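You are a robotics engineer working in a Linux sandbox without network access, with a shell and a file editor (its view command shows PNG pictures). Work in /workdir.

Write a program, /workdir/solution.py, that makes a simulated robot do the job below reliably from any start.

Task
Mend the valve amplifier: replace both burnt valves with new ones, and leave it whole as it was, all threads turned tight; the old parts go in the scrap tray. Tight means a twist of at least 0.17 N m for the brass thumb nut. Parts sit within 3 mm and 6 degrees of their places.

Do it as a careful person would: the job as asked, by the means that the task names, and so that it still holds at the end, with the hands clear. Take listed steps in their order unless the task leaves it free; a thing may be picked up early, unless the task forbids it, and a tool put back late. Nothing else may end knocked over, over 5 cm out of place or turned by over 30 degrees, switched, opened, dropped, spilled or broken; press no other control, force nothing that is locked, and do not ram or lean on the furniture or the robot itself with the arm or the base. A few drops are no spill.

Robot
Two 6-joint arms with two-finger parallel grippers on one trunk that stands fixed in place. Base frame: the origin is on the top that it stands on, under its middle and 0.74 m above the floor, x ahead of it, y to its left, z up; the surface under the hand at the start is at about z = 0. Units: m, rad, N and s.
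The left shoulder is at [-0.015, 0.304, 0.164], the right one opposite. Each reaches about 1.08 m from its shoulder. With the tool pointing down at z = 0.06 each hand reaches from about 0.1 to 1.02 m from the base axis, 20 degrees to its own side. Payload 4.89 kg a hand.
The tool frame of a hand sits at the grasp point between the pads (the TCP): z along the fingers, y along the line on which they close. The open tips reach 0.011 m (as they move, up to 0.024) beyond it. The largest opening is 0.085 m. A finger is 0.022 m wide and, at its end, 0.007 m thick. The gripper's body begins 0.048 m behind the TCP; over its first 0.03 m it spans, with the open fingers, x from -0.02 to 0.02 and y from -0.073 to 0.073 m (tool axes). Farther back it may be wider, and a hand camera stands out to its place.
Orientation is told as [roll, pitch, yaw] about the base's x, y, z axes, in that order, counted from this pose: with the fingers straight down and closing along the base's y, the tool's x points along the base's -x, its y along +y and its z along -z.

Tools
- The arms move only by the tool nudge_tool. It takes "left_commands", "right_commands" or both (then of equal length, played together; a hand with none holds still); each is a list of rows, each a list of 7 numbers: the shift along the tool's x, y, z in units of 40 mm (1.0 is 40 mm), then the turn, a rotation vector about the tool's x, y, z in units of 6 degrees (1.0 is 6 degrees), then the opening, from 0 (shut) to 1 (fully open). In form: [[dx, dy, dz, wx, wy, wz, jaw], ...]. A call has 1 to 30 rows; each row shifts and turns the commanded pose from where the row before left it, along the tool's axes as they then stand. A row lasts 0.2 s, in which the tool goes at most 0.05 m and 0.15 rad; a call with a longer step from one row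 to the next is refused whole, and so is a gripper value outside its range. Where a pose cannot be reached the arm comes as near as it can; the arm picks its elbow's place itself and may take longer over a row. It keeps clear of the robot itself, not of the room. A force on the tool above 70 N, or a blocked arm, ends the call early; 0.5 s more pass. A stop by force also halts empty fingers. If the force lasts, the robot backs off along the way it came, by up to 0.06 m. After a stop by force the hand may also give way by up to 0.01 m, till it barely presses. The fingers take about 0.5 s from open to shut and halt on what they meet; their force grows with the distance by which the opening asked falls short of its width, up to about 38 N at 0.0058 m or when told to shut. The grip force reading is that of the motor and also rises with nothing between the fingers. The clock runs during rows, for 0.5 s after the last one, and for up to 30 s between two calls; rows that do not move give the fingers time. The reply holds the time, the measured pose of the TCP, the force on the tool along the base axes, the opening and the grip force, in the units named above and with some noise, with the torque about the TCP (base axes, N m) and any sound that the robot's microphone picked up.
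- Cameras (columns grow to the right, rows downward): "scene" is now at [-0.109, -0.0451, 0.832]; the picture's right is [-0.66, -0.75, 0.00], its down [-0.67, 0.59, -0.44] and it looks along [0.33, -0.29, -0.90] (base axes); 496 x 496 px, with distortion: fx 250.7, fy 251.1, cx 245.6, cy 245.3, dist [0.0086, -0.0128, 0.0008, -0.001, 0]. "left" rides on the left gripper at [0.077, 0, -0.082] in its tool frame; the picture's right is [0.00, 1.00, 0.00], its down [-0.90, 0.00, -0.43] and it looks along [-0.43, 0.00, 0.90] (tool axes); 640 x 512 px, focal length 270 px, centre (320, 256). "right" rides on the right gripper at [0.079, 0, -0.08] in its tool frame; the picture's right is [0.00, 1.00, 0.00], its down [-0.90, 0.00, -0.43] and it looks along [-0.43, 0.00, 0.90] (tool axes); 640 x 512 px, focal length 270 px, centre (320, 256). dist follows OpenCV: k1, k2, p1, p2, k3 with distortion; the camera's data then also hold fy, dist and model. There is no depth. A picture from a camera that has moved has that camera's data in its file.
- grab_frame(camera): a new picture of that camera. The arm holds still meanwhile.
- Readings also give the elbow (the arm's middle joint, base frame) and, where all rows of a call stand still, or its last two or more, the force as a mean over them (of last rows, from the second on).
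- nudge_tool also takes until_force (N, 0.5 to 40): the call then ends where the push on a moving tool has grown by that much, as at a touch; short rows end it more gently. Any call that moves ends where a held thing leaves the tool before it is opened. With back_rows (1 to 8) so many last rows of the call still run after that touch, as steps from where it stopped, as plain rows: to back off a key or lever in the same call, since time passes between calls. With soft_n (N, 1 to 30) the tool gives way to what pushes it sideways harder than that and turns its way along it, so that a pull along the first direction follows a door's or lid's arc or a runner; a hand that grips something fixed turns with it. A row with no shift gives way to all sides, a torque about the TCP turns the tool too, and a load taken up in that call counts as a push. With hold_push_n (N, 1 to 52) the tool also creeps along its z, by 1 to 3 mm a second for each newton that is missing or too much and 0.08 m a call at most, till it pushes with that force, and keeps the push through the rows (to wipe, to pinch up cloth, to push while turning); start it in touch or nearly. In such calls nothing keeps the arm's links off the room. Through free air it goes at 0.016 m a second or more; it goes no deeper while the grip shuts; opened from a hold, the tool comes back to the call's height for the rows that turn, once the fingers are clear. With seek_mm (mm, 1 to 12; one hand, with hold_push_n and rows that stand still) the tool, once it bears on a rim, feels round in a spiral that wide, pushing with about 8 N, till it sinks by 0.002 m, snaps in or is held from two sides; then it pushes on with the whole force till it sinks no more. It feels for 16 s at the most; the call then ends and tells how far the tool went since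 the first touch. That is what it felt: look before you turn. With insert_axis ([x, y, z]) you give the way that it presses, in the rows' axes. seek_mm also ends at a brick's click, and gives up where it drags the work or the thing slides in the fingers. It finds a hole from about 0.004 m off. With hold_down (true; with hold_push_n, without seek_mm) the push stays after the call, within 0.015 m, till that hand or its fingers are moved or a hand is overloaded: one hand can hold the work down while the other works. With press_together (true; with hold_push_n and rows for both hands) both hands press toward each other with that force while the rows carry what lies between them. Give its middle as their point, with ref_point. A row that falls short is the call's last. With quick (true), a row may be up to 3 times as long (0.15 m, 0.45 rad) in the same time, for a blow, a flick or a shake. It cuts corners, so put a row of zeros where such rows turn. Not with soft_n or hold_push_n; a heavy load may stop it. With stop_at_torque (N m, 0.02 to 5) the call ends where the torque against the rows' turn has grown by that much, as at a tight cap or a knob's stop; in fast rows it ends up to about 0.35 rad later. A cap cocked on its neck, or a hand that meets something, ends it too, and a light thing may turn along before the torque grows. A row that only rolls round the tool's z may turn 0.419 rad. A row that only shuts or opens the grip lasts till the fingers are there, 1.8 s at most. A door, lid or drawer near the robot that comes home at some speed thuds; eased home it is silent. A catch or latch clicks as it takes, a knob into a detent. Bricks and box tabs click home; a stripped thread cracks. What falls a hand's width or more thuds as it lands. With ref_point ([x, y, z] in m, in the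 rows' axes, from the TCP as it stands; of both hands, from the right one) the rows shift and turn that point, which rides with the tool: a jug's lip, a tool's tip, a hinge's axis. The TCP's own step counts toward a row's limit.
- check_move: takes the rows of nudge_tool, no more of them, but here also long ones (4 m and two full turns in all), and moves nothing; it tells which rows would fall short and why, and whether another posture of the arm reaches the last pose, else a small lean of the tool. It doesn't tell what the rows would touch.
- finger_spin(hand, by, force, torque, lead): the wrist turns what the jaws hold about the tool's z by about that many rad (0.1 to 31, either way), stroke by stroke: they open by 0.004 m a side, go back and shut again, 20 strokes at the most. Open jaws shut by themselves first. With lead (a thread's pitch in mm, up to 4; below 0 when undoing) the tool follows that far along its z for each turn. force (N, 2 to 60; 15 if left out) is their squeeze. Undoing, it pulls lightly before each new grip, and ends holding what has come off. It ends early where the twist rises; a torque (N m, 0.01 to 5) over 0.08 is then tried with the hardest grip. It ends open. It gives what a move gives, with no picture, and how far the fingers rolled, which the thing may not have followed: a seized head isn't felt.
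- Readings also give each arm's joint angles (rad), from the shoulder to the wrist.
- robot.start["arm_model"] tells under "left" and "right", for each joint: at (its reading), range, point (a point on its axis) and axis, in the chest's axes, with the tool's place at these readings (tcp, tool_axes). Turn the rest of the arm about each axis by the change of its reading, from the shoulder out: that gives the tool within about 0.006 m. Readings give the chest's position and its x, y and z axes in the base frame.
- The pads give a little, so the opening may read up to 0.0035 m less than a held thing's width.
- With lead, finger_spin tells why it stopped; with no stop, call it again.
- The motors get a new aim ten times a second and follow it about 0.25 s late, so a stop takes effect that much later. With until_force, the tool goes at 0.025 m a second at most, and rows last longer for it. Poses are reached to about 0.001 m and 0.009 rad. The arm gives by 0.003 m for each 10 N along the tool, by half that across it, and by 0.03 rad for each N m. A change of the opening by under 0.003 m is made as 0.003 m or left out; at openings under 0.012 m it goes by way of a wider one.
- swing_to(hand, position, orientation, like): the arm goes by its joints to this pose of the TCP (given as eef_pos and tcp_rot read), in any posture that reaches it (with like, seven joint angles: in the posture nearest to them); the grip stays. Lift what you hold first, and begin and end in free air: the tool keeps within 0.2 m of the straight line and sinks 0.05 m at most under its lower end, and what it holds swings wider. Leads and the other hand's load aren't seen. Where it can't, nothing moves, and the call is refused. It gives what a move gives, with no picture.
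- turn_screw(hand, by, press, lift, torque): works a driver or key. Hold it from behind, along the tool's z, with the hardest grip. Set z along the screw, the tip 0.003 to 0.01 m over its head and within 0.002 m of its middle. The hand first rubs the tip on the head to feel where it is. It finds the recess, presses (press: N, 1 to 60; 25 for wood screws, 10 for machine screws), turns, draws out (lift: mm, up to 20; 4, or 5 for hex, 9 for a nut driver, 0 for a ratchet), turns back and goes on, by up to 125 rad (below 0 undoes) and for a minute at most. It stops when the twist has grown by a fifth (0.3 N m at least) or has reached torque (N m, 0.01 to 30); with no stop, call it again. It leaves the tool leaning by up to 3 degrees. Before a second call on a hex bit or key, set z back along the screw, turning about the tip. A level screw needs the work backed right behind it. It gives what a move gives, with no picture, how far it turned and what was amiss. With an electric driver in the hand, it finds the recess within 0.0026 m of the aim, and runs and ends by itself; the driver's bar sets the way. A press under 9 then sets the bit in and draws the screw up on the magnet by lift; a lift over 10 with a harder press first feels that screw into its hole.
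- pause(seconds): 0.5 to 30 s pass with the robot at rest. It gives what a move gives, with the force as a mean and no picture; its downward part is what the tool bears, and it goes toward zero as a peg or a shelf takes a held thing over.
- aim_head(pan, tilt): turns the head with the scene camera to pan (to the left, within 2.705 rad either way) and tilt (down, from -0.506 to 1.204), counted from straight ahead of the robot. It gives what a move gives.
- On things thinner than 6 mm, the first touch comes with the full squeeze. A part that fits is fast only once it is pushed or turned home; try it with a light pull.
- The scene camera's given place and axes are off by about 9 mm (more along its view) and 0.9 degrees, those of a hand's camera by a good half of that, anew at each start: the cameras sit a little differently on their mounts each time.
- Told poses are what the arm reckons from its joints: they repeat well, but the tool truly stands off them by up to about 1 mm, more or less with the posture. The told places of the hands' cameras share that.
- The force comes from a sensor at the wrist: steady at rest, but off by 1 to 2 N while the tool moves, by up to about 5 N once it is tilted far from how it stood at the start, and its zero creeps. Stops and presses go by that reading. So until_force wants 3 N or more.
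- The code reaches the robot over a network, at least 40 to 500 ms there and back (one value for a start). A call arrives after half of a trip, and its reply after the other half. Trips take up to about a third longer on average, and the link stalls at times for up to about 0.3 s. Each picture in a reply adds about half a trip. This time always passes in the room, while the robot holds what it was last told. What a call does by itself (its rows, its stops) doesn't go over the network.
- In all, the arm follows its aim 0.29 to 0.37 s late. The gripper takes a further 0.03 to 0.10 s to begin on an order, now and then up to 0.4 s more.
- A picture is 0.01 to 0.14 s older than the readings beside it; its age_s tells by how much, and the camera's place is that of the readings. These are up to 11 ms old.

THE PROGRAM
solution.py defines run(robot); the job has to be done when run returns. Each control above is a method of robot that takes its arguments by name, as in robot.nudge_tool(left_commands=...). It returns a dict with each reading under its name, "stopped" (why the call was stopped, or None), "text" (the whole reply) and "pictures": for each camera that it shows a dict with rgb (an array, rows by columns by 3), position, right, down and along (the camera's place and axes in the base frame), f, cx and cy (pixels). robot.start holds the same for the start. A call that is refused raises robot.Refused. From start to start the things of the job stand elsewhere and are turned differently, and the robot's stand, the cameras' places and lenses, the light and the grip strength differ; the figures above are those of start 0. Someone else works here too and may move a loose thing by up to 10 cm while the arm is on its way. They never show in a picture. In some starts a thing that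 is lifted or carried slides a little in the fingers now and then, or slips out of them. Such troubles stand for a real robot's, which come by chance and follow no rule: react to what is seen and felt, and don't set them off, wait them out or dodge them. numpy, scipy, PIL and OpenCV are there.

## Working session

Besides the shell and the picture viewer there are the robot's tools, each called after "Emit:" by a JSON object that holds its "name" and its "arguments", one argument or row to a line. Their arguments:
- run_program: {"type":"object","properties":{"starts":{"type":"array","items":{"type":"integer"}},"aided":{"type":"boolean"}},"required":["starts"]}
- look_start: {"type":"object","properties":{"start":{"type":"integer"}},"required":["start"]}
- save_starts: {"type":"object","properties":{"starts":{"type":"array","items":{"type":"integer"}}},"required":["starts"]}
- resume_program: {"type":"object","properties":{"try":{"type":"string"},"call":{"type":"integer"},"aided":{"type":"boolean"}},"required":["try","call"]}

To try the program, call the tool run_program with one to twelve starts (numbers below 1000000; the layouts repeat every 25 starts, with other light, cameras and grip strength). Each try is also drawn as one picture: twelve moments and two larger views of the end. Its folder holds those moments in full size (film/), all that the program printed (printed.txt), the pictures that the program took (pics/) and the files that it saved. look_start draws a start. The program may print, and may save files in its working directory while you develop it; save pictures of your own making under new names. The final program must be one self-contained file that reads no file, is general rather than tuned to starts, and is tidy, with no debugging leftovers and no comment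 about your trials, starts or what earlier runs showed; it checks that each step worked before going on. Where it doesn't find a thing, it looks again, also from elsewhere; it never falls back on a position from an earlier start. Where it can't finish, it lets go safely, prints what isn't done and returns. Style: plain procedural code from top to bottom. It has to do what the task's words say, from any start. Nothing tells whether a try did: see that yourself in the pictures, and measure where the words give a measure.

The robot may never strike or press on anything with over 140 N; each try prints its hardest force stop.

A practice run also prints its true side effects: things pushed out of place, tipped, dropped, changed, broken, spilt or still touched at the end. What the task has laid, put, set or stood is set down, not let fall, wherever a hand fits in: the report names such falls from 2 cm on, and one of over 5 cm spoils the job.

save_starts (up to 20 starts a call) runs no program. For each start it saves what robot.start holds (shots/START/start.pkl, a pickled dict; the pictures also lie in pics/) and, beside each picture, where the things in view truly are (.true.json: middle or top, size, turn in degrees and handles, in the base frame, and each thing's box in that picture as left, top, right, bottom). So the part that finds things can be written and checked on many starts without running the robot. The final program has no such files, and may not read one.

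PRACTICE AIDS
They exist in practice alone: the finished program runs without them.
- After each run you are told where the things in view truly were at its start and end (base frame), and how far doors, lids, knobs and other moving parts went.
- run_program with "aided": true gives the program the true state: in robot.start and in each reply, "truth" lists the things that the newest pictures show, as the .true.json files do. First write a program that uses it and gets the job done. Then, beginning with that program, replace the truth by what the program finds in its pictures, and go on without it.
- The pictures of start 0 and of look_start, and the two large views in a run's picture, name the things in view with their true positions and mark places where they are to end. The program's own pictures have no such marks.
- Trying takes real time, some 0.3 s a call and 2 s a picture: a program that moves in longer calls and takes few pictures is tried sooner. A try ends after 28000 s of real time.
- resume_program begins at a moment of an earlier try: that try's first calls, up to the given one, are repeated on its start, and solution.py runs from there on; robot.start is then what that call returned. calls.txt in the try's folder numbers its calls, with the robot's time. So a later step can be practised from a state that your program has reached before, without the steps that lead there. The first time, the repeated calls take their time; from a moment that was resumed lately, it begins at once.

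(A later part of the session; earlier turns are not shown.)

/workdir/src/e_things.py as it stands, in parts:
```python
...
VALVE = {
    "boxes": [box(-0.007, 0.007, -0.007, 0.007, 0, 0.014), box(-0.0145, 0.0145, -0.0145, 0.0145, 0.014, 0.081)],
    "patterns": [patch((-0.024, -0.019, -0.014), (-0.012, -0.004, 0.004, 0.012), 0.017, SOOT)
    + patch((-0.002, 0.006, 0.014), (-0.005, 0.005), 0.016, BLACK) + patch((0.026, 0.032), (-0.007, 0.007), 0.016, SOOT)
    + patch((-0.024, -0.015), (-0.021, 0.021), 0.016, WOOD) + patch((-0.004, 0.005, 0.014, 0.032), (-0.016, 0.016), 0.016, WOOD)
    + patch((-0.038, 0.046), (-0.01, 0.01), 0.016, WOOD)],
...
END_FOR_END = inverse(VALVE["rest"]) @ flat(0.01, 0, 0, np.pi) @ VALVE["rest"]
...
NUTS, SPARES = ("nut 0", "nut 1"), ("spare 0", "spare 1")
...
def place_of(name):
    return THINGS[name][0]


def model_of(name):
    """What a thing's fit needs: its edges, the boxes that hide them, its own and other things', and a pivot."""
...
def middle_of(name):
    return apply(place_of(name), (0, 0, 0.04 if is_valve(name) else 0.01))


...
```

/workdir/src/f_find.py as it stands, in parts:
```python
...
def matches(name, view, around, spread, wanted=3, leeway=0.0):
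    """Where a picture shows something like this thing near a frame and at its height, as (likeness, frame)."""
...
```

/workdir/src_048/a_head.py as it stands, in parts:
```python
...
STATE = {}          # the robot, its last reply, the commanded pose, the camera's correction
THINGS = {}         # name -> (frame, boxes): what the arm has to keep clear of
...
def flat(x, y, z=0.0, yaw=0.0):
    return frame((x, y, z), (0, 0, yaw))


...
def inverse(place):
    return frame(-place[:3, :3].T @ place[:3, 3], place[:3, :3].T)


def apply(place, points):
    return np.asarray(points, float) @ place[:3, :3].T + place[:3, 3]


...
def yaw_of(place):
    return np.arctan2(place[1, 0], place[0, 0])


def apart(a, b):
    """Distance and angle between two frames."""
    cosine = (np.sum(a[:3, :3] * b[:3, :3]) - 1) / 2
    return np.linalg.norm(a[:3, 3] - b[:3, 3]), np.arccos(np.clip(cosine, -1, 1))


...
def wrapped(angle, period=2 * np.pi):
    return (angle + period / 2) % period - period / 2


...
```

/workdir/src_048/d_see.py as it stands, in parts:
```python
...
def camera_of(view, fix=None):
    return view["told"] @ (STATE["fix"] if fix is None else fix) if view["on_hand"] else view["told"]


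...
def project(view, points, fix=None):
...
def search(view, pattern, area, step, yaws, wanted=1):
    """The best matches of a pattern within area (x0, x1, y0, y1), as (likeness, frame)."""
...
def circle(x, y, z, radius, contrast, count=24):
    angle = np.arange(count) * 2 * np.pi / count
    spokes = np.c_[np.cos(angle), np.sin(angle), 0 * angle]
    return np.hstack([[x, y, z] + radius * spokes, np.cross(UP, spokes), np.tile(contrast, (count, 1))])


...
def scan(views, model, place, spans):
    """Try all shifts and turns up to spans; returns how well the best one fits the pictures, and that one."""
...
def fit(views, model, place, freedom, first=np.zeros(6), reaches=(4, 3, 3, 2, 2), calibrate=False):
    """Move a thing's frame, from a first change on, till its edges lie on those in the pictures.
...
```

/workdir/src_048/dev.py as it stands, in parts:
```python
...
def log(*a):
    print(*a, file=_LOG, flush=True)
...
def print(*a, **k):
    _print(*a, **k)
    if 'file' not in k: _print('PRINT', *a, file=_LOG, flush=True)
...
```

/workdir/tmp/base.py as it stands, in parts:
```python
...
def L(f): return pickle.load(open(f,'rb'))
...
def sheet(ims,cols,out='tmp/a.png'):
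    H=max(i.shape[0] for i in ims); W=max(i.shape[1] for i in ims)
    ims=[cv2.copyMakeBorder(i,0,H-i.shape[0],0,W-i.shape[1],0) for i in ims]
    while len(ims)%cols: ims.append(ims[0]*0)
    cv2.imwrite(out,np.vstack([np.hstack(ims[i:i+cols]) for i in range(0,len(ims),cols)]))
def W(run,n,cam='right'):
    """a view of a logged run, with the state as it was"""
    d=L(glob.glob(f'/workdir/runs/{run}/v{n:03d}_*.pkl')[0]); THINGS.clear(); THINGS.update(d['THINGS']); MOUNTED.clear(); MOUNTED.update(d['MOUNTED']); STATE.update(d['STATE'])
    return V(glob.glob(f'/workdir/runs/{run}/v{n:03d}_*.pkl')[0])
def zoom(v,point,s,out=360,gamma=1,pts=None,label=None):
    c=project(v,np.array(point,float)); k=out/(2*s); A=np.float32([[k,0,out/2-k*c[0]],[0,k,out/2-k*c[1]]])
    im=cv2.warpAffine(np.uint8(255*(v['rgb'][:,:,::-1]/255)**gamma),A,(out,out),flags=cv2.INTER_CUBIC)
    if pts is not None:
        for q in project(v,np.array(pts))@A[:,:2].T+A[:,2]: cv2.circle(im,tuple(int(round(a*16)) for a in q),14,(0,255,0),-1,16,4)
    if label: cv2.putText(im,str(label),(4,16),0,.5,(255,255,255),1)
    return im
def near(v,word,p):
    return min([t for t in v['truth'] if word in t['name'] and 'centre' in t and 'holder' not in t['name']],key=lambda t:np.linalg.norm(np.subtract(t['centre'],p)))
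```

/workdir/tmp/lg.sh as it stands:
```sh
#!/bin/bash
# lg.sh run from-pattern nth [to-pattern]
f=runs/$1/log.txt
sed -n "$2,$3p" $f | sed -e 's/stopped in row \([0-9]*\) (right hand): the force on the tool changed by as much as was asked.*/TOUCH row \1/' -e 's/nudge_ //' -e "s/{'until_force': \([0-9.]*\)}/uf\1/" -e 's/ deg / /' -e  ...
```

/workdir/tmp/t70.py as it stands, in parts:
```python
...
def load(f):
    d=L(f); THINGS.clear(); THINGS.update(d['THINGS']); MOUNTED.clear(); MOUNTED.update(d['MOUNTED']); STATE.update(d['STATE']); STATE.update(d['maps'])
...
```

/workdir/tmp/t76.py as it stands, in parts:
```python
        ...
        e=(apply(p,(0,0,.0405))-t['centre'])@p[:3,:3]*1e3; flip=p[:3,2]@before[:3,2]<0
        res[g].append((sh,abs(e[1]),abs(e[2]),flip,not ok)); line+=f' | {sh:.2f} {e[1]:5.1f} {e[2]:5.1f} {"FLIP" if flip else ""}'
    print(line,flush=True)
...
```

View /workdir/runs/051_start44/film.png

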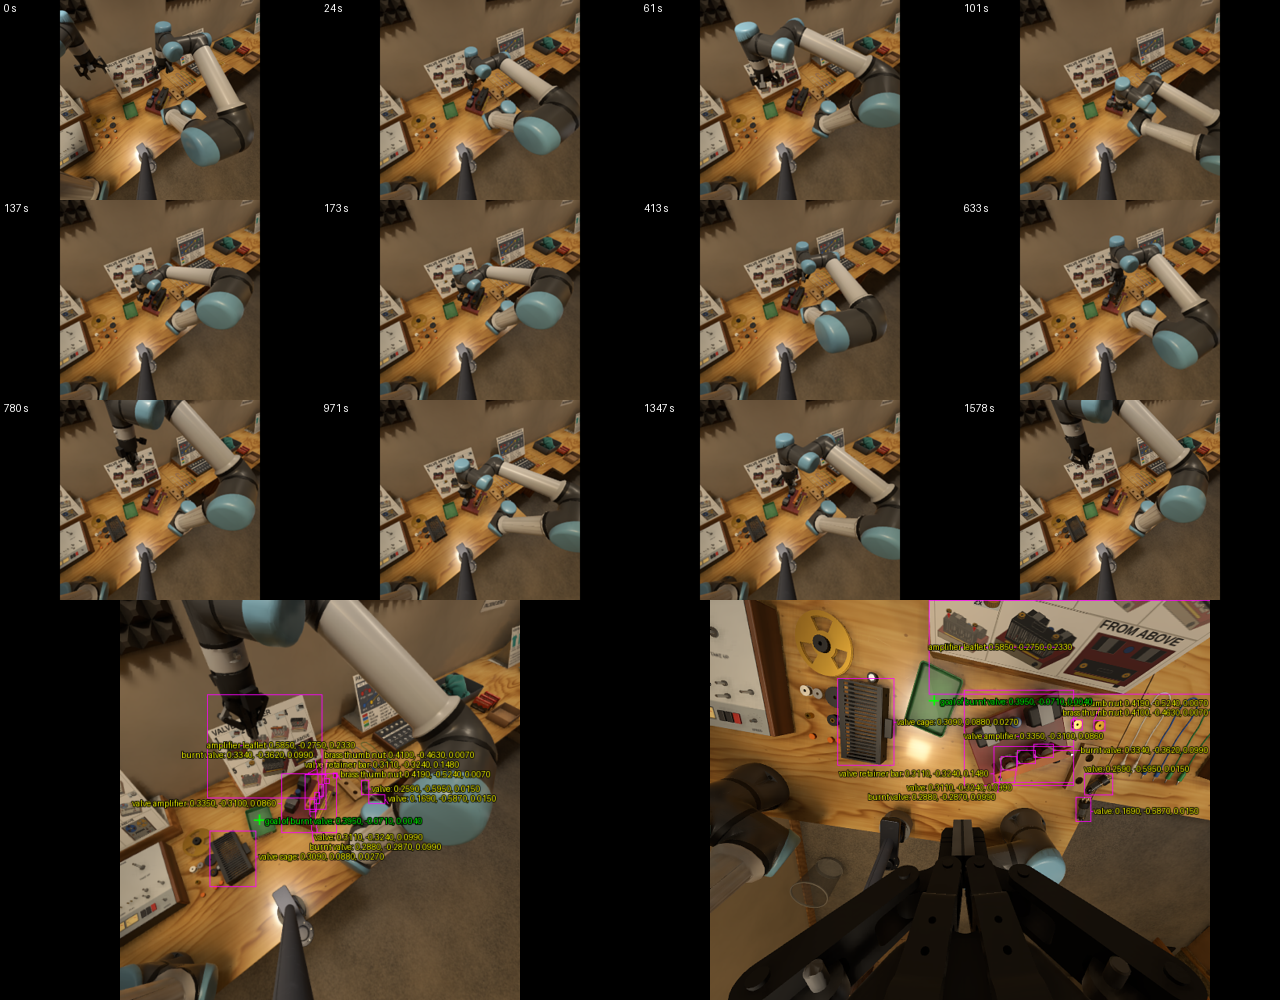

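```bash
cd /workdir && n=$(grep -n "ODD" runs/051_start43/log.txt | head -1 | cut -d: -f1); tmp/lg.sh 051_start43 $((n-8)) $((n+75)) 200 | grep -v "measure share 0.[0-4]"; grep -c ODD runs/05*/log.txt; cat tmp/t70.py | head -40
```

```text
 fit plug_in/fetch/take/close_in/approach/locate/measure share 0.57 n 84 [ 0. -3.1 9.9] [-5.5 0. -0. ] at [ 0.2769 -0.3657 0.0171] -5.5
282 plug_in/fetch/take/close_in/approach/hover_at/travel 27 t=836.7 r p=[0.2784, -0.3833, 0.0873] rpy=[-0.262, -0.537, 3.121] F=[0.3, 0.1, -1.2] gap=0.0429 
284 plug_in/fetch/take/close_in/approach/look PICTURE v047
 matches spare 1 [(0.72, [0.217, -0.34]), (0.55, [0.178, -0.362])]
 fit plug_in/fetch/take/close_in/approach/locate/measure share 0.51 n 86 [-0. 4.8 -9.3] [ 6.7 -0. -0. ] at [ 0.2853 -0.3718 0.0175] -5.5
 ODD ['the right wrist leant on something, up to 22 N']
286 plug_in/fetch/take/close_in/approach/hover_at/travel 28 t=845.2 r p=[0.3016, -0.3768, 0.072] rpy=[0.009, 0.801, -0.265] F=[1.0, -0.2, -1.3] gap=0.0429 
288 plug_in/fetch/take/close_in/approach/look PICTURE v048
 matches spare 1 [(0.83, [0.192, -0.345]), (0.67, [0.248, -0.348])]
 fit plug_in/fetch/take/close_in/approach/locate/measure share 0.73 n 84 [ 0. -5.1 -1. ] [-6.4 -0. 0. ] at [ 0.1903 -0.3497 0.0176] 165.3
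 fit plug_in/fetch/take/close_in/approach/locate/measure share 0.54 n 84 [ 0. 0.7 -4.7] [-0.5 -0. -0. ] at [ 0.2859 -0.3702 0.0178] -14.7
290 plug_in/fetch/take/draw_free/travel 4 t=852.0 r p=[0.269, -0.362, 0.1084] rpy=[0.01, 0.398, -0.143] F=[1.3, -0.7, -1.2] gap=0.0121 
291 plug_in/fetch/take/draw_free/slide 2 t=853.1 r p=[0.2492, -0.3583, 0.06] rpy=[0.01, 0.401, -0.143] F=[0.7, -0.4, -0.7] gap=0.0121 
292 plug_in/fetch/take/draw_free/slide 21 uf3 t=856.1 r p=[0.2459, -0.3579, 0.0523] rpy=[0.0, 0.401, -0.147] F=[1.0, -1.3, 0.2] gap=0.0121 TOUCH row 11
293 plug_in/fetch/take/draw_free/slide 1 uf12 t=857.0 r p=[0.2458, -0.3578, 0.0523] rpy=[0.0, 0.401, -0.147] F=[1.1, -0.7, -0.1] gap=0.0121 
294 plug_in/fetch/take/draw_free/slide 3 t=858.3 r p=[0.2705, -0.3622, 0.1124] rpy=[0.0, 0.4, -0.146] F=[0.6, -0.4, -1.3] gap=0.0121 
296 plug_in/fetch/take/draw_free/find_fallen/views_around_thing/views_of/travel 6 t=860.4 r p=[0.2486, -0.3483, 0.2158] rpy=[0.004, -0.002, 0.359] F=[0.5, -0.9, -1.1] gap=0.0121 
298 plug_in/fetch/take/draw_free/find_fallen/views_around_thing/views_of/look PICTURE v049
 matches amplifier [(0.6, [0.221, -0.21])]
 fit plug_in/fetch/take/draw_free/find_fallen/locate/measure share 0.92 n 113 [-0.2 0. 0. ] [0. 0. 0.] at [ 0.2179 -0.2017 0. ] -77.0
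 fit plug_in/fetch/take/draw_free/find_fallen/locate/measure share 0.91 n 113 [-8.6 -0.5 0. ] [ 0. 0. -3.1] at [ 0.2179 -0.2018 0. ] -77.0
 matches tray []
 fit plug_in/fetch/take/draw_free/find_fallen/locate/measure share 0.81 n 53 [ 4.8 -2.5 0. ] [0. 0. 0.1] at [0.3556 0.0236 0. ] -90.3
300 plug_in/fetch/take/draw_free/find_fallen/views_around_thing/views_of/travel 12 t=865.5 r p=[0.2953, -0.3515, 0.2155] rpy=[0.0, -0.002, -1.035] F=[-0.3, -1.0, -1.2] gap=0.0121 
302 plug_in/fetch/take/draw_free/find_fallen/views_around_thing/views_of/look PICTURE v050
 matches amplifier [(0.66, [0.223, -0.209])]
 fit plug_in/fetch/take/draw_free/find_fallen/locate/measure share 0.92 n 84 [ 0.4 -0. 0. ] [0. 0. 0.] at [ 0.218 -0.2021 0. ] -77.0
 fit plug_in/fetch/take/draw_free/find_fallen/locate/measure share 0.92 n 84 [-7.5 -3.4 0. ] [ 0. 0. -1.2] at [ 0.218 -0.2021 0. ] -77.0
 matches tray []
304 plug_in/fetch/take/draw_free/find_fallen/views_around_thing/views_of/travel 25 t=873.2 r p=[0.2255, -0.3359, 0.2158] rpy=[-0.003, 0.002, 1.761] F=[1.3, -0.2, -0.8] gap=0.0121 
306 plug_in/fetch/take/draw_free/find_fallen/views_around_thing/views_of/look PICTURE v051
 matches amplifier [(0.65, [0.221, -0.212])]
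 fit plug_in/fetch/take/draw_free/find_fallen/locate/measure share 0.80 n 99 [-0.6 -0.3 0. ] [ 0. 0. -0.2] at [ 0.2176 -0.2016 0. ] -77.2
 fit plug_in/fetch/take/draw_free/find_fallen/locate/measure share 0.80 n 99 [-11.3 0.1 0. ] [ 0. 0. -4.3] at [ 0.2176 -0.2017 0. ] -77.1
 matches tray []
 fit plug_in/fetch/take/draw_free/find_fallen/locate/measure share 0.70 n 17 [-5.7 0.7 0. ] [ 0. 0. -0.] at [0.3564 0.0293 0. ] -90.4
 matches valve 0 []
 matches valve 0 []
 matches valve 0 []
 matches valve 0 [(0.93, [0.398, -0.011]), (0.91, [0.398, -0.011]), (0.81, [0.409, -0.005]), (0.55, [0.379, 0.033]), (0.54, [0.379, 0.033]), (0.46, [0.374, 0.028])]
 matches valve 0 []
 matches valve 0 []
 matches valve 0 [(0.9, [0.383, -0.036]), (0.82, [0.374, -0.037]), (0.76, [0.309, 0.104]), (0.74, [0.379, -0.036]), (0.71, [0.25, 0.087]), (0.66, [0.31, 0.106])]
 matches valve 0 []
 matches valve 0 [(0.48, [0.361, -0.068])]
 matches valve 0 [(0.72, [0.275, -0.004]), (0.72, [0.315, -0.049]), (0.69, [0.306, -0.054]), (0.66, [0.328, 0.0]), (0.6, [0.398, 0.092]), (0.59, [0.314, 0.042])]
 matches valve 0 []
 matches valve 0 [(0.5, [0.435, 0.042]), (0.4, [0.44, -0.026]), (0.36, [0.44, 0.027])]
 matches valve 0 [(0.78, [0.383, 0.032]), (0.76, [0.36, -0.004]), (0.7, [0.296, 0.034]), (0.68, [0.392, 0.095]), (0.59, [0.309, 0.074]), (0.59, [0.361, 0.016])]
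 matches valve 0 []
 matches valve 0 [(0.38, [0.317, 0.124]), (0.38, [0.317, 0.124]), (0.38, [0.26, 0.088])]
 matches valve 0 [(0.77, [0.338, -0.037]), (0.77, [0.374, 0.008]), (0.7, [0.286, 0.013]), (0.6, [0.279, -0.012]), (0.55, [0.283, -0.007]), (0.55, [0.374, -0.0])]
 matches valve 0 []
 matches valve 0 [(0.37, [0.339, 0.05])]
 matches valve 0 [(0.61, [0.367, -0.003]), (0.55, [0.33, -0.026]), (0.48, [0.373, -0.011]), (0.44, [0.33, -0.041]), (0.43, [0.371, -0.008])]
 matches valve 0 []
 matches valve 0 []
 matches valve 0 []
 matches valve 0 []
 matches valve 0 []
 fit plug_in/fetch/take/draw_free/find_fallen/note_scrapped/best_place share 0.97 n 70 [ 4.4 3.3 -1.3] [ 0.5 -3.7 -0. ] at [ 0.3955 -0.021 0.0171] 105.7
 fit plug_in/fetch/take/draw_free/find_fallen/note_scrapped/best_place share 0.97 n 70 [ 4.4 3.3 -1.3] [ 0.5 -3.7 -0. ] at [ 0.3955 -0.021 0.0171] 105.7
 fit plug_in/fetch/take/draw_free/find_fallen/note_scrapped/best_place share 0.65 n 88 [-0.8 4.2 1.7] [ 6.6 3.3 -0. ] at [ 0.4043 -0.013 0.0221] -63.4
 fit plug_in/fetch/take/draw_free/find_fallen/note_scrapped/best_place share 0.71 n 90 [ 2.5 0.4 -0.1] [ 0.3 -1.3 -0. ] at [ 0.3784 -0.0501 0.0369] -77.4
 fit plug_in/fetch/take/draw_free/find_fallen/note_scrapped/best_place share 0.73 n 90 [ 2.6 -1.8 0.2] [-3.4 -1.3 0. ] at [ 0.3785 -0.05 0.0368] -82.9
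 fit plug_in/fetch/take/draw_free/find_fallen/note_scrapped/best_place share 0.81 n 85 [-2. -2.2 -0.6] [-4.6 2.4 -0. ] at [ 0.3742 -0.0517 0.0415] -84.9
 fit plug_in/fetch/take/draw_free/find_fallen/note_scrapped/best_place share 0.47 n 101 [-1.1 -1.5 -1.2] [-1.6 4.4 0. ] at [ 0.4097 -0.0438 0.0736] -105.1
 fit plug_in/fetch/take/draw_free/find_fallen/note_scrapped/best_place share 0.45 n 110 [ 0.1 -6.9 0.6] [-5.6 1.4 -0. ] at [0.3748 0.0554 0.0392] 94.9
 fit plug_in/fetch/take/draw_free/find_fallen/note_scrapped/best_place share 0.64 n 85 [11. 3.8 0.9] [ 5.9 -13.1 0. ] at [0.3706 0.0658 0.0104] -65.3
 fit plug_in/fetch/take/draw_free/find_fallen/note_scrapped/best_place share 0.51 n 146 [0.2 4.1 2.8] [ 6.1 -0.2 -0. ] at [ 0.4235 -0.0494 0.021 ] -49.6
 fit plug_in/fetch/take/draw_free/find_fallen/note_scrapped/best_place share 0.51 n 146 [0.2 4.1 2.8] [ 6.1 -0.2 -0. ] at [ 0.4235 -0.0494 0.021 ] -49.6
 fit plug_in/fetch/take/draw_free/find_fallen/note_scrapped/best_place share 0.48 n 102 [ 2.8 -2.2 0.3] [-2.7 -2.5 -0. ] at [ 0.3831 -0.0367 0.0696] -171.6
 fit plug_in/fetch/take/draw_free/find_fallen/note_scrapped/best_place share 0.77 n 53 [7.6 6.4 2.7] [ 5.4 -9.9 0. ] at [0.3728 0.0632 0.0137] -77.2
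 fit plug_in/fetch/take/draw_free/find_fallen/note_scrapped/best_place share 0.77 n 53 [7.6 6.4 2.7] [ 5.4 -9.9 0. ] at [0.3728 0.0632 0.0137] -77.2
 fit plug_in/fetch/take/draw_free/find_fallen/note_scrapped/best_place share 0.36 n 91 [ 3.2 -0.9 -2.8] [ 0.4 -5.8 -0. ] at [0.3675 0.0467 0.0364] -77.9
runs/050_start66/log.txt:0
runs/050_start73/log.txt:0
runs/050_start74/log.txt:0
runs/051_start40/log.txt:0
runs/051_start41/log.txt:0
runs/051_start43/log.txt:1
runs/051_start44/log.txt:0
runs/051_start46/log.txt:0
exec(open('/workdir/tmp/base.py').read())
def load(f):
    d=L(f); THINGS.clear(); THINGS.update(d['THINGS']); MOUNTED.clear(); MOUNTED.update(d['MOUNTED']); STATE.update(d['STATE']); STATE.update(d['maps'])
def why(q,gap,load=None):
    tools,arm,r,link=arm_balls(q); hand=hand_balls(gap) if load is None else np.vstack([hand_balls(gap),load]); p=apply(tools[0],hand[:,:3]); out={}
    for n,t in THINGS.items():
        d=box_distance(arm[0],*t)-r; d[link==0]=1; out[n+f' link{link[d.argmin()]}']=d.min(); out[n+' hand']=(box_distance(p,*t)-hand[:,3]).min()
    return sorted((round(float(v),3),k) for k,v in out.items())[:2], round(float(clearance(np.atleast_2d(q),gap,load)[0]),3)
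if __name__=='__main__':
  load('runs/049_start69/s351.pkl'); tool=frame([0.2504,-0.5975,0.0864],Rotation.from_euler('xyz',[0.005,0.002,2.447]).as_matrix())@DOWN
  hold('spare 0',inverse(shifted(tool,-.061*UP))@place_of('spare 0')); a=joints_for(tool); print(a,why(a,.027,load_balls()))
  for x,y in STANDS:
    b=joints_for(from_above(x,y,.36)); print(b,why(b,.027,load_balls()),find_path(a,b,.027,load_balls()) is not None)
  b=joints_for(from_above(.3,-.3,.36)); u=joints_for(shifted(tool,.28*UP))
  for q in np.linspace(u,b,12): print(q,why(q,.027,load_balls()))
```

```bash
cd /workdir && n=$(grep -n "== plug_in ('spare 1'" runs/051_start43/log.txt | head -1 | cut -d: -f1); tmp/lg.sh 051_start43 $n $((n+50)) 190 | sed 's#plug_in/fetch/take/##'; cat > tmp/t77.py <<'EOF'
exec(open('/workdir/tmp/base.py').read())
r='051_start43'; ims=[]
for n in range(41,49):
    v=W(r,n)
    if 'spare 1' not in THINGS: continue
    t=near(v,'valve',middle_of('spare 1')); p=place_of('spare 1'); e=model_of('spare 1')['edges'](apply(inverse(p),camera_of(v)[:3,3]))
    ims.append(zoom(v,t['centre'],120,320,gamma=.7,pts=apply(p,e[:,:3]),label=n)); print(n,t['centre'],t['yaw'],apply(p,(0,0,.0405)))
sheet(ims,4)
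EOF
python3 tmp/t77.py
```

```text
== plug_in ('spare 1', 'valve 2') cpu 37
259 plug_in/fold_left_arm/place_left_arm/travel 18 t=794.1 r p=[0.2988, -0.2995, 0.3584] rpy=[0.003, -0.005, 0.003] F=[0.4, -0.3, -0.8] gap=0.0449 
260 plug_in/fold_left_arm/place_left_arm/swing_left 23 t=799.6 l p=[0.2074, 0.1562, 0.7006] rpy=[0.0, -0.003, -0.599] F=[-0.3, 0.0, 1.2] gap=0.0847 
262 close_in/approach/hover_at/travel 10 t=802.8 r p=[0.2882, -0.384, 0.0876] rpy=[0.262, 0.534, -0.047] F=[0.5, -0.1, -1.7] gap=0.04 
264 close_in/approach/look PICTURE v042
 matches spare 1 [(0.71, [0.2, -0.381])]
 fit close_in/approach/locate/measure share 0.37 n 84 [-0. -9.9 0.9] [-10.7 -0. -0. ] at [ 0.1886 -0.3586 0.0174] 164.0
 fit close_in/approach/locate/measure share 0.35 n 78 [-0. 3.9 -1.6] [ 3.1 -0. 0. ] at [ 0.1957 -0.3802 0.0175] -126.0
 fit close_in/approach/locate/measure share 0.26 n 66 [ 0. -5.6 1.4] [-4.3 -0. -0. ] at [ 0.2485 -0.3046 0.0174] 54.0
266 close_in/approach/find/views_around_thing/views_of/travel 7 t=806.7 r p=[0.2478, -0.3493, 0.2153] rpy=[0.0, 0.0, 0.366] F=[0.6, -0.8, -1.3] gap=0.04 
268 close_in/approach/find/views_around_thing/views_of/look PICTURE v043
 matches spare 1 [(0.85, [0.192, -0.35]), (0.65, [0.131, -0.38]), (0.65, [0.221, -0.375])]
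 fit close_in/approach/find/locate/measure share 0.88 n 86 [0. 0.4 1.8] [-0.2 -0. 0. ] at [ 0.1913 -0.3486 0.0174] 164.0
 fit close_in/approach/find/locate/measure share 0.88 n 86 [-0. 1.2 -1.1] [1.9 0. 0. ] at [ 0.1913 -0.3486 0.0175] 171.8
 fit close_in/approach/find/locate/measure share 0.52 n 84 [0. 7.3 4.6] [7.5 0. 0. ] at [ 0.2778 -0.3697 0.0173] -8.2
270 close_in/approach/hover_at/travel 7 t=811.3 r p=[0.2904, -0.3836, 0.088] rpy=[0.26, 0.537, -0.049] F=[-0.3, 0.2, -1.0] gap=0.04 
272 close_in/approach/look PICTURE v044
 matches spare 1 [(0.84, [0.283, -0.366]), (0.6, [0.247, -0.307])]
 fit close_in/approach/locate/measure share 0.59 n 86 [-0. 0.3 0.7] [-1.9 -0. -0. ] at [ 0.2819 -0.3666 0.0173] -5.5
 fit close_in/approach/locate/measure share 0.50 n 84 [ 0. -6.2 0.3] [-0.8 -0. 0. ] at [ 0.1907 -0.3638 0.0174] 174.5
 fit close_in/approach/locate/measure share 0.52 n 84 [ 0. 0.1 -2. ] [-0.7 -0. -0. ] at [ 0.1894 -0.3482 0.0175] 164.0
274 close_in/approach/hover_at/travel 29 t=820.1 r p=[0.2846, -0.3826, 0.0884] rpy=[-0.255, -0.534, -3.072] F=[0.4, -0.1, -1.1] gap=0.0429 
276 close_in/approach/look PICTURE v045
 matches spare 1 [(0.76, [0.177, -0.338]), (0.7, [0.216, -0.342])]
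 fit close_in/approach/locate/measure share 0.52 n 86 [-0. 4.3 -4.1] [10.9 -0. 0. ] at [ 0.2857 -0.3712 0.0175] -5.5
 fit close_in/approach/locate/measure share 0.56 n 90 [ 0. -1.7 -2.8] [-3.4 0. 0. ] at [ 0.1737 -0.3381 0.0175] 154.5
 fit close_in/approach/locate/measure share 0.53 n 90 [ 0. -5.2 -2.2] [-6.1 -0. 0. ] at [ 0.2117 -0.3462 0.0175] 155.2
278 close_in/approach/hover_at/travel 27 t=828.4 r p=[0.2866, -0.3727, 0.0912] rpy=[0.007, 0.305, -0.25] F=[0.4, -0.8, -0.6] gap=0.0429 
280 close_in/approach/look PICTURE v046
 matches spare 1 [(0.83, [0.192, -0.344])]
 fit close_in/approach/locate/measure share 0.64 n 84 [-0. -5.4 -1.2] [-6.4 0. -0. ] at [ 0.1896 -0.3484 0.0176] 163.9
 fit close_in/approach/locate/measure share 0.56 n 84 [ 0. -2.2 4.6] [-7.1 0. -0. ] at [ 0.2768 -0.3656 0.0174] -16.1
 fit close_in/approach/locate/measure share 0.57 n 84 [ 0. -3.1 9.9] [-5.5 0. -0. ] at [ 0.2769 -0.3657 0.0171] -5.5
282 close_in/approach/hover_at/travel 27 t=836.7 r p=[0.2784, -0.3833, 0.0873] rpy=[-0.262, -0.537, 3.121] F=[0.3, 0.1, -1.2] gap=0.0429 
284 close_in/approach/look PICTURE v047
 matches spare 1 [(0.72, [0.217, -0.34]), (0.55, [0.178, -0.362])]
 fit close_in/approach/locate/measure share 0.51 n 86 [-0. 4.8 -9.3] [ 6.7 -0. -0. ] at [ 0.2853 -0.3718 0.0175] -5.5
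 fit close_in/approach/locate/measure share 0.40 n 90 [ 0. -6.6 -1.5] [-4. 0. -0.] at [ 0.2122 -0.3447 0.0172] 151.9
 fit close_in/approach/locate/measure share 0.40 n 84 [ 0. 1.3 10.3] [0.2 0. 0. ] at [ 0.1874 -0.3577 0.0167] -162.6
 ODD ['the right wrist leant on something, up to 22 N']
286 close_in/approach/hover_at/travel 28 t=845.2 r p=[0.3016, -0.3768, 0.072] rpy=[0.009, 0.801, -0.265] F=[1.0, -0.2, -1.3] gap=0.0429 
288 close_in/approach/look PICTURE v048
 matches spare 1 [(0.83, [0.192, -0.345]), (0.67, [0.248, -0.348])]
 fit close_in/approach/locate/measure share 0.73 n 84 [ 0. -5.1 -1. ] [-6.4 -0. 0. ] at [ 0.1903 -0.3497 0.0176] 165.3
41 [0.231, -0.356, 0.015] 76.0 [ 0.2293 -0.356   0.0156]
42 [0.231, -0.356, 0.015] 76.0 [ 0.2293 -0.356   0.0156]
43 [0.231, -0.356, 0.015] 76.0 [ 0.2293 -0.356   0.0156]
44 [0.231, -0.356, 0.015] 76.0 [ 0.2311 -0.3558  0.0155]
45 [0.231, -0.356, 0.015] 76.0 [ 0.2415 -0.3641  0.0155]
46 [0.231, -0.356, 0.015] 76.0 [ 0.2465 -0.361   0.0157]
47 [0.231, -0.356, 0.015] 76.0 [ 0.2369 -0.3593  0.0153]
48 [0.231, -0.356, 0.015] 76.0 [ 0.2463 -0.3609  0.0157]
```

View /workdir/tmp/a.png

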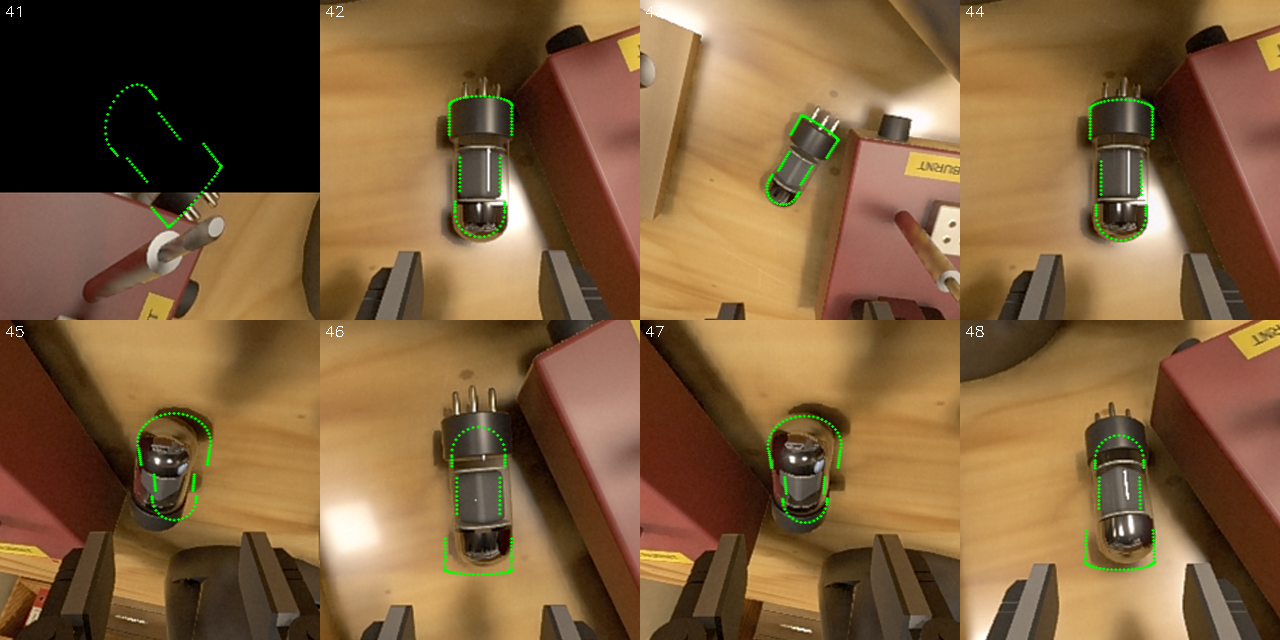

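```bash
cd /workdir && cat > tmp/t78.py <<'EOF'
# collect views of lying spares with a true frame
exec(open('/workdir/tmp/base.py').read())
import re
out=[]
for f in sorted(glob.glob('/workdir/runs/0[2-5][0-9]*/log.txt')):
    r=f.split('/')[-2]; name=None
    for l in open(f):
        m=re.match(r"== plug_in \('(spare \d)'",l)
        if m: name=m.group(1)
        m=re.search(r'(take/close_in/approach/look|take/close_in/approach/find/\S+|find_spares/views_of/look) PICTURE v(\d+)',l)
        if not m: continue
        n=int(m.group(2))
        try: v=W(r,n)
        except Exception: continue
        if not v['truth']: continue
        for nm in ([name] if 'take' in m.group(1) else SPARES):
            if nm not in THINGS or place_of(nm)[2,2]>.5: continue
            T=[t for t in v['truth'] if t['name']=='valve' and 'centre' in t and t.get('tilt',90)>80]
            if not T: continue
            t=min(T,key=lambda t:np.linalg.norm(middle_of(nm)-t['centre']))
            if np.linalg.norm(middle_of(nm)-t['centre'])>.025: continue
            px=project(v,np.array(t['centre']))
            if not(60<px[0]<580 and 50<px[1]<400): continue
            out.append((r,n,nm,t,m.group(1)))
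print(len(out)); pickle.dump(out,open('tmp/lying.pkl','wb'))
for r,n,nm,t,w in out[::12]: v=W(r,n); print(r,n,nm,t,round(np.degrees(yaw_of(place_of(nm)@inverse(VALVE['rest'])))))
EOF
python3 tmp/t78.py
```

```text
260
024_start1 12 spare 0 {'name': 'valve', 'centre': [0.406, -0.836, 0.015], 'size': [0.032, 0.032, 0.082], 'yaw': -50.0, 'tilt': 93, 'foot_top_z': [-0.009, 0.039]} -134
024_start1 42 spare 1 {'name': 'valve', 'centre': [0.321, -0.927, 0.015], 'size': [0.032, 0.032, 0.082], 'yaw': -73.0, 'tilt': 93, 'foot_top_z': [-0.01, 0.04]} 20
024_start8 35 spare 0 {'name': 'valve', 'centre': [0.422, -0.176, 0.015], 'size': [0.032, 0.032, 0.082], 'yaw': 83.0, 'tilt': 93, 'foot_top_z': [-0.01, 0.04]} -3
027_start25 41 spare 1 {'name': 'valve', 'centre': [0.287, -0.648, 0.015], 'size': [0.032, 0.032, 0.082], 'yaw': 41.0, 'tilt': 92, 'foot_top_z': [-0.005, 0.035]} -35
027_start34 13 spare 0 {'name': 'valve', 'centre': [0.423, -0.285, 0.015], 'size': [0.032, 0.032, 0.082], 'yaw': 58.0, 'tilt': 93, 'foot_top_z': [-0.01, 0.04]} -25
027_start38 15 spare 1 {'name': 'valve', 'centre': [0.116, -0.606, 0.015], 'size': [0.032, 0.032, 0.082], 'yaw': -147.0, 'tilt': 93, 'foot_top_z': [-0.009, 0.039]} 128
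027_start42 40 spare 0 {'name': 'valve', 'centre': [0.28, -0.545, 0.015], 'size': [0.032, 0.032, 0.082], 'yaw': 127.0, 'tilt': 93, 'foot_top_z': [-0.009, 0.039]} 44
027_start45 21 spare 0 {'name': 'valve', 'centre': [0.17, -0.484, 0.015], 'size': [0.032, 0.032, 0.082], 'yaw': -109.0, 'tilt': 93, 'foot_top_z': [-0.009, 0.039]} 167
028_start32 30 spare 0 {'name': 'valve', 'centre': [0.362, -0.352, 0.015], 'size': [0.032, 0.032, 0.082], 'yaw': 81.0, 'tilt': 93, 'foot_top_z': [-0.01, 0.04]} -4
028_start36 28 spare 0 {'name': 'valve', 'centre': [0.27, -0.536, 0.015], 'size': [0.032, 0.032, 0.082], 'yaw': 92.0, 'tilt': 93, 'foot_top_z': [-0.01, 0.04]} 10
029_start27 31 spare 0 {'name': 'valve', 'centre': [0.185, -0.892, 0.015], 'size': [0.032, 0.032, 0.082], 'yaw': 159.0, 'tilt': 93, 'foot_top_z': [-0.008, 0.038]} 76
029_start29 13 spare 1 {'name': 'valve', 'centre': [0.42, -0.34, 0.015], 'size': [0.032, 0.032, 0.082], 'yaw': -109.0, 'tilt': 93, 'foot_top_z': [-0.01, 0.04]} 170
029_start38 36 spare 0 {'name': 'valve', 'centre': [0.369, -0.622, 0.015], 'size': [0.032, 0.032, 0.082], 'yaw': 113.0, 'tilt': 93, 'foot_top_z': [-0.01, 0.04]} 28
047_start55 37 spare 1 {'name': 'valve', 'centre': [0.405, -0.847, 0.015], 'size': [0.032, 0.032, 0.082], 'yaw': 169.0, 'tilt': 93, 'foot_top_z': [-0.01, 0.04]} 83
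047_start62 46 spare 1 {'name': 'valve', 'centre': [0.358, -0.48, 0.015], 'size': [0.032, 0.032, 0.082], 'yaw': 76.0, 'tilt': 93, 'foot_top_z': [-0.009, 0.039]} -8
048_start65 27 spare 0 {'name': 'valve', 'centre': [0.339, -0.474, 0.015], 'size': [0.032, 0.032, 0.082], 'yaw': 161.0, 'tilt': 93, 'foot_top_z': [-0.009, 0.04]} 73
049_start69 57 spare 0 {'name': 'valve', 'centre': [0.259, -0.595, 0.015], 'size': [0.032, 0.032, 0.082], 'yaw': -132.0, 'tilt': 93, 'foot_top_z': [-0.009, 0.039]} 144
049_start72 50 spare 1 {'name': 'valve', 'centre': [0.375, -0.487, 0.015], 'size': [0.032, 0.032, 0.082], 'yaw': -47.0, 'tilt': 93, 'foot_top_z': [-0.009, 0.04]} -135
050_start73 51 spare 0 {'name': 'valve', 'centre': [0.298, -0.729, 0.015], 'size': [0.032, 0.032, 0.082], 'yaw': -12.0, 'tilt': 93, 'foot_top_z': [-0.01, 0.04]} 75
051_start40 13 spare 0 {'name': 'valve', 'centre': [0.339, -0.474, 0.015], 'size': [0.032, 0.032, 0.082], 'yaw': 161.0, 'tilt': 93, 'foot_top_z': [-0.009, 0.04]} 75
051_start43 19 spare 0 {'name': 'valve', 'centre': [0.285, -0.385, 0.015], 'size': [0.032, 0.032, 0.082], 'yaw': 114.0, 'tilt': 93, 'foot_top_z': [-0.009, 0.04]} 26
051_start46 13 spare 0 {'name': 'valve', 'centre': [0.415, -0.285, 0.015], 'size': [0.032, 0.032, 0.082], 'yaw': 147.0, 'tilt': 93, 'foot_top_z': [-0.009, 0.039]} 63
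```

```bash
cd /workdir && cat > tmp/t79.py <<'EOF'
exec(open('/workdir/tmp/base.py').read())
C=L('tmp/lying.pkl'); G={}
for r,n,nm,t,w in C: G.setdefault((r,tuple(t['centre']),t['yaw']),[]).append((n,nm,t))
out=[]
for (r,c,_),items in G.items():
    vs=[]; yaws=[]
    for n,nm,t in items: vs.append(W(r,n)); yaws.append(yaw_of(place_of(nm)@inverse(VALVE['rest'])))
    z=0 if c[2]<.017 else c[2]-.015
    m={**model_of(nm),'others':[]}; best=[]
    for y in {round(y,1) for y in yaws}|{round(wrapped(y+np.pi),1) for y in yaws}:
        p=flat(c[0],c[1],z,y)@VALVE['rest']
        p,sh=fit(vs,m,p,(0,.001,.001,.1,0,0),reaches=(6,4,3,2,2)); best.append((sh,p))
    sh,p=max(best,key=lambda b:b[0]); other=max(s for s,q in best if q[:3,2]@p[:3,2]<0)
    if sh-other<.12 or sh<.55: print('unsure',r,[i[0] for i in items],round(sh,2),round(other,2)); continue
    for (n,nm,t),v in zip(items,vs): out.append((r,n,nm,p,np.linalg.norm(camera_of(v)[:3,3]-c)))
pickle.dump(out,open('tmp/lying_ref.pkl','wb')); print(len(out),np.histogram([o[4] for o in out],[0,.15,.18,.22,.26,.3,.6]))
EOF
time python3 tmp/t79.py
```

```text
unsure 024_start1 [13, 33] 0.55 0.27
unsure 047_start60 [13, 34] 0.51 0.42
unsure 050_start73 [14, 56] 0.52 0.36
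unsure 050_start73 [49] 0.57 0.48
253 (array([ 0, 92, 91, 55, 10,  5]), array([0.  , 0.15, 0.18, 0.22, 0.26, 0.3 , 0.6 ]))
real	0m15.913s
user	0m13.640s
sys	0m2.061s
```

```bash
cd /workdir && cat > tmp/t80.py <<'EOF'
exec(open('/workdir/tmp/base.py').read())
R=[o for o in L('tmp/lying_ref.pkl') if o[4]<.19]; ims=[]
for r,n,nm,p,d in R[3::5][:24]:
    v=W(r,n); m=model_of(nm); q,sh=fit([v],m,p,VALVE['freedom']); found,miss,trust=STATE['dev']
    c=project(v,apply(p,(0,0,.042))); s=95; k=260/(2*s); A=np.float32([[k,0,130-k*c[0]],[0,k,130-k*c[1]]])
    im=cv2.warpAffine(np.uint8(255*(v['rgb'][:,:,::-1]/255)**.7),A,(260,260),flags=cv2.INTER_CUBIC)
    for px,nn,mm,t in zip(found[0][2],found[0][3],miss,trust):
        a=(px+nn*mm)@A[:,:2].T+A[:,2]; cv2.circle(im,tuple(int(round(b*16)) for b in a),14,(0,255,0) if abs(mm)<1.3 and t>.1 else (0,0,255),-1,16,4)
    cv2.putText(im,f'{sh:.2f}',(4,16),0,.5,(255,255,255),1); ims.append(im)
sheet(ims,6)
EOF
python3 tmp/t80.py
```

```text
(no output)
```

View /workdir/tmp/a.png

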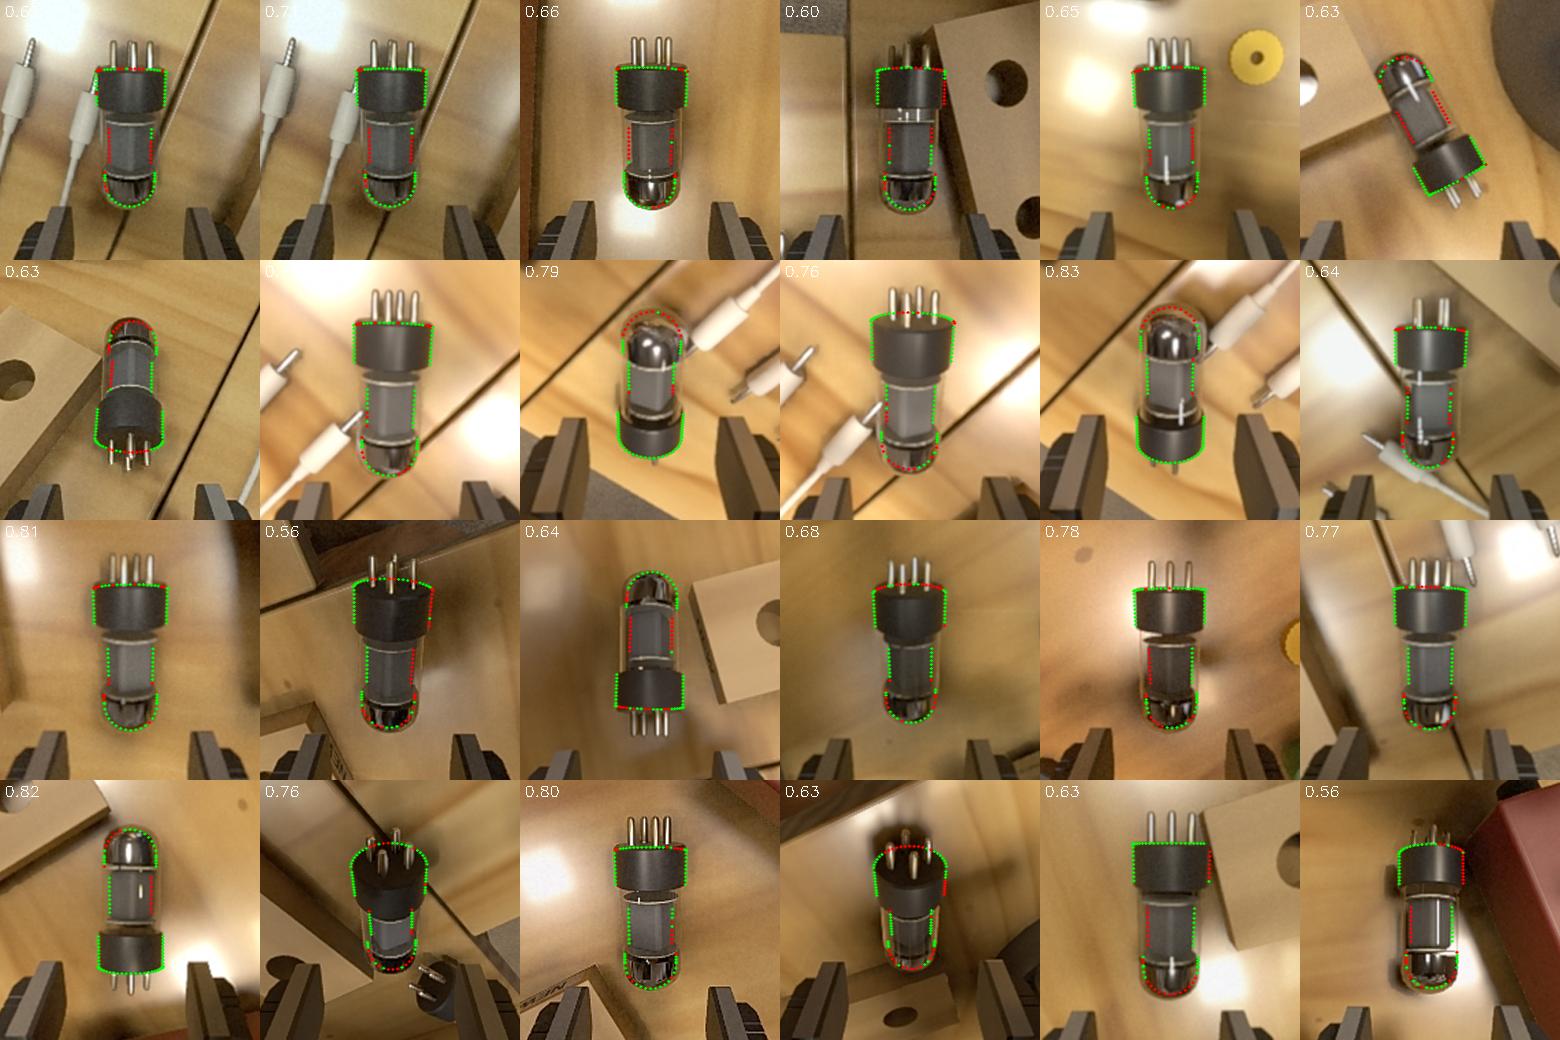

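```bash
cd /workdir && cat > tmp/t81.py <<'EOF'
exec(open('/workdir/tmp/base.py').read())
R=[o for o in L('tmp/lying_ref.pkl') if o[4]<.2][int(sys.argv[1])::2]
def shrunk(view,k):
    if k==1: return view
    rs=lambda im,i: cv2.resize(im,None,fx=k,fy=k,interpolation=i)
    return {**view,'rgb':rs(view['rgb'],cv2.INTER_AREA),'open':rs(view['open'],cv2.INTER_NEAREST),'depth':rs(view['depth'],cv2.INTER_NEAREST),'focus':view['focus']*k,'middle':(view['middle']+.5)*k-.5}
rng=np.random.default_rng(0); out=[]
for r,n,nm,p,d in R:
    v=W(r,n); m=model_of(nm); fr=np.array(VALVE['freedom']); g=p@inverse(VALVE['rest'])
    prior=g@flat(*rng.normal(size=2)*.0012,0,rng.normal()*.025)@VALVE['rest']
    ms=[q for _,q in matches(nm,v,prior,.02)]; cands=[prior,prior@END_FOR_END]+ms+[q@END_FOR_END for q in ms]
    moved_=[g@flat(a,b,0,c)@VALVE['rest'] for a,b,c in ((.028,.003,.1),(-.028,0,-.1),(.01,.022,0),(0,-.03,.3),(.0,.0,1.2))]
    rec={}
    for k in (1,.75,.625,.5):
        w=shrunk(v,k); rows=[]
        for i,c in enumerate(cands+moved_):
            sc,ch=scan([w],m,c,1.8*fr); q,sh=fit([w],m,c,fr,ch)
            sc2,_=scan([w],m,q,(0,)*6)
            e=(apply(q,(0,0,.042))-apply(p,(0,0,.042)))@p[:3,:3]*1e3
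            rows.append((i if i<len(cands) else 100,sc,sh,sc2,e[1],e[2],np.degrees(apart(p,q)[1])))
            if i==0:
                q,sh=fit([w],m,c,fr); e=(apply(q,(0,0,.042))-apply(p,(0,0,.042)))@p[:3,:3]*1e3
                rows.append((-1,scan([w],m,q,(0,)*6)[0],sh,scan([w],m,q,(0,)*6)[0],e[1],e[2],np.degrees(apart(p,q)[1])))
        rec[k]=np.array(rows)
    out.append((r,n,d,rec))
pickle.dump(out,open(f'tmp/t81_{sys.argv[1]}.pkl','wb'))
EOF
time (OMP_NUM_THREADS=1 python3 tmp/t81.py 0 & OMP_NUM_THREADS=1 python3 tmp/t81.py 1; wait)
cat > tmp/t82.py <<'EOF'
import pickle,numpy as np
D=sum([pickle.load(open(f'/workdir/tmp/t81_{i}.pkl','rb')) for i in (0,1)],[]); print(len(D))
good=lambda r: (abs(r[:,4])<2.5)&(abs(r[:,5])<5)&(r[:,6]<7)
for k in (1,.75,.625,.5):
    own=[];gap=[];gap2=[];false=[];scanbad=0;plainbad=0;err=[]
    for r,n,d,rec in D:
        a=rec[k]; g=good(a); scanbad+=not g[a[:,0]==0][0]; plainbad+=not g[a[:,0]==-1][0]
        fl=a[:,6]>90
        if g.any():
            b=a[g][(a[g,2]+a[g,3]).argmax()]; own.append(b[2]); gap.append(b[2]+b[3]-(a[~g,2]+a[~g,3]).max()); gap2.append(b[2]+b[3]-(a[fl,2]+a[fl,3]).max()); err.append(abs(b[4:7]))
        else: own.append(0)
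        false.append(a[(a[:,0]==100)&~g,2].max())
    P=lambda x,q:np.percentile(x,q).round(2)
    print(k,'scanbad',scanbad,'plainbad',plainbad,'own',P(own,(0,2,10,50)),'gap',P(gap,(0,2,10,50)),'flipgap',P(gap2,(0,2,10,50)),'false',P(false,(50,90,98,100)),'err',np.mean(err,0).round(2))
EOF
python3 tmp/t82.py
```

```text
141
1 scanbad 3 plainbad 0 own [0.45 0.52 0.62 0.74] gap [-0.45 -0.3   0.22  0.45] flipgap [-0.45 -0.3   0.23  0.46] false [0.37 0.51 0.6  0.64] err [0.3  0.49 0.77]
0.75 scanbad 8 plainbad 0 own [0.56 0.57 0.67 0.78] gap [-0.44 -0.28  0.24  0.44] flipgap [-0.44 -0.28  0.27  0.44] false [0.43 0.57 0.65 0.71] err [0.32 0.49 0.83]
0.625 scanbad 8 plainbad 0 own [0.49 0.59 0.68 0.81] gap [-0.47 -0.24  0.25  0.45] flipgap [-0.47 -0.24  0.25  0.45] false [0.48 0.58 0.69 0.77] err [0.33 0.56 0.85]
0.5 scanbad 9 plainbad 1 own [0.   0.6  0.74 0.88] gap [-0.52 -0.25  0.22  0.47] flipgap [-0.52 -0.25  0.22  0.48] false [0.52 0.64 0.68 0.7 ] err [0.36 0.62 0.93]
real	4m41.456s
user	9m5.112s
sys	0m4.932s
```

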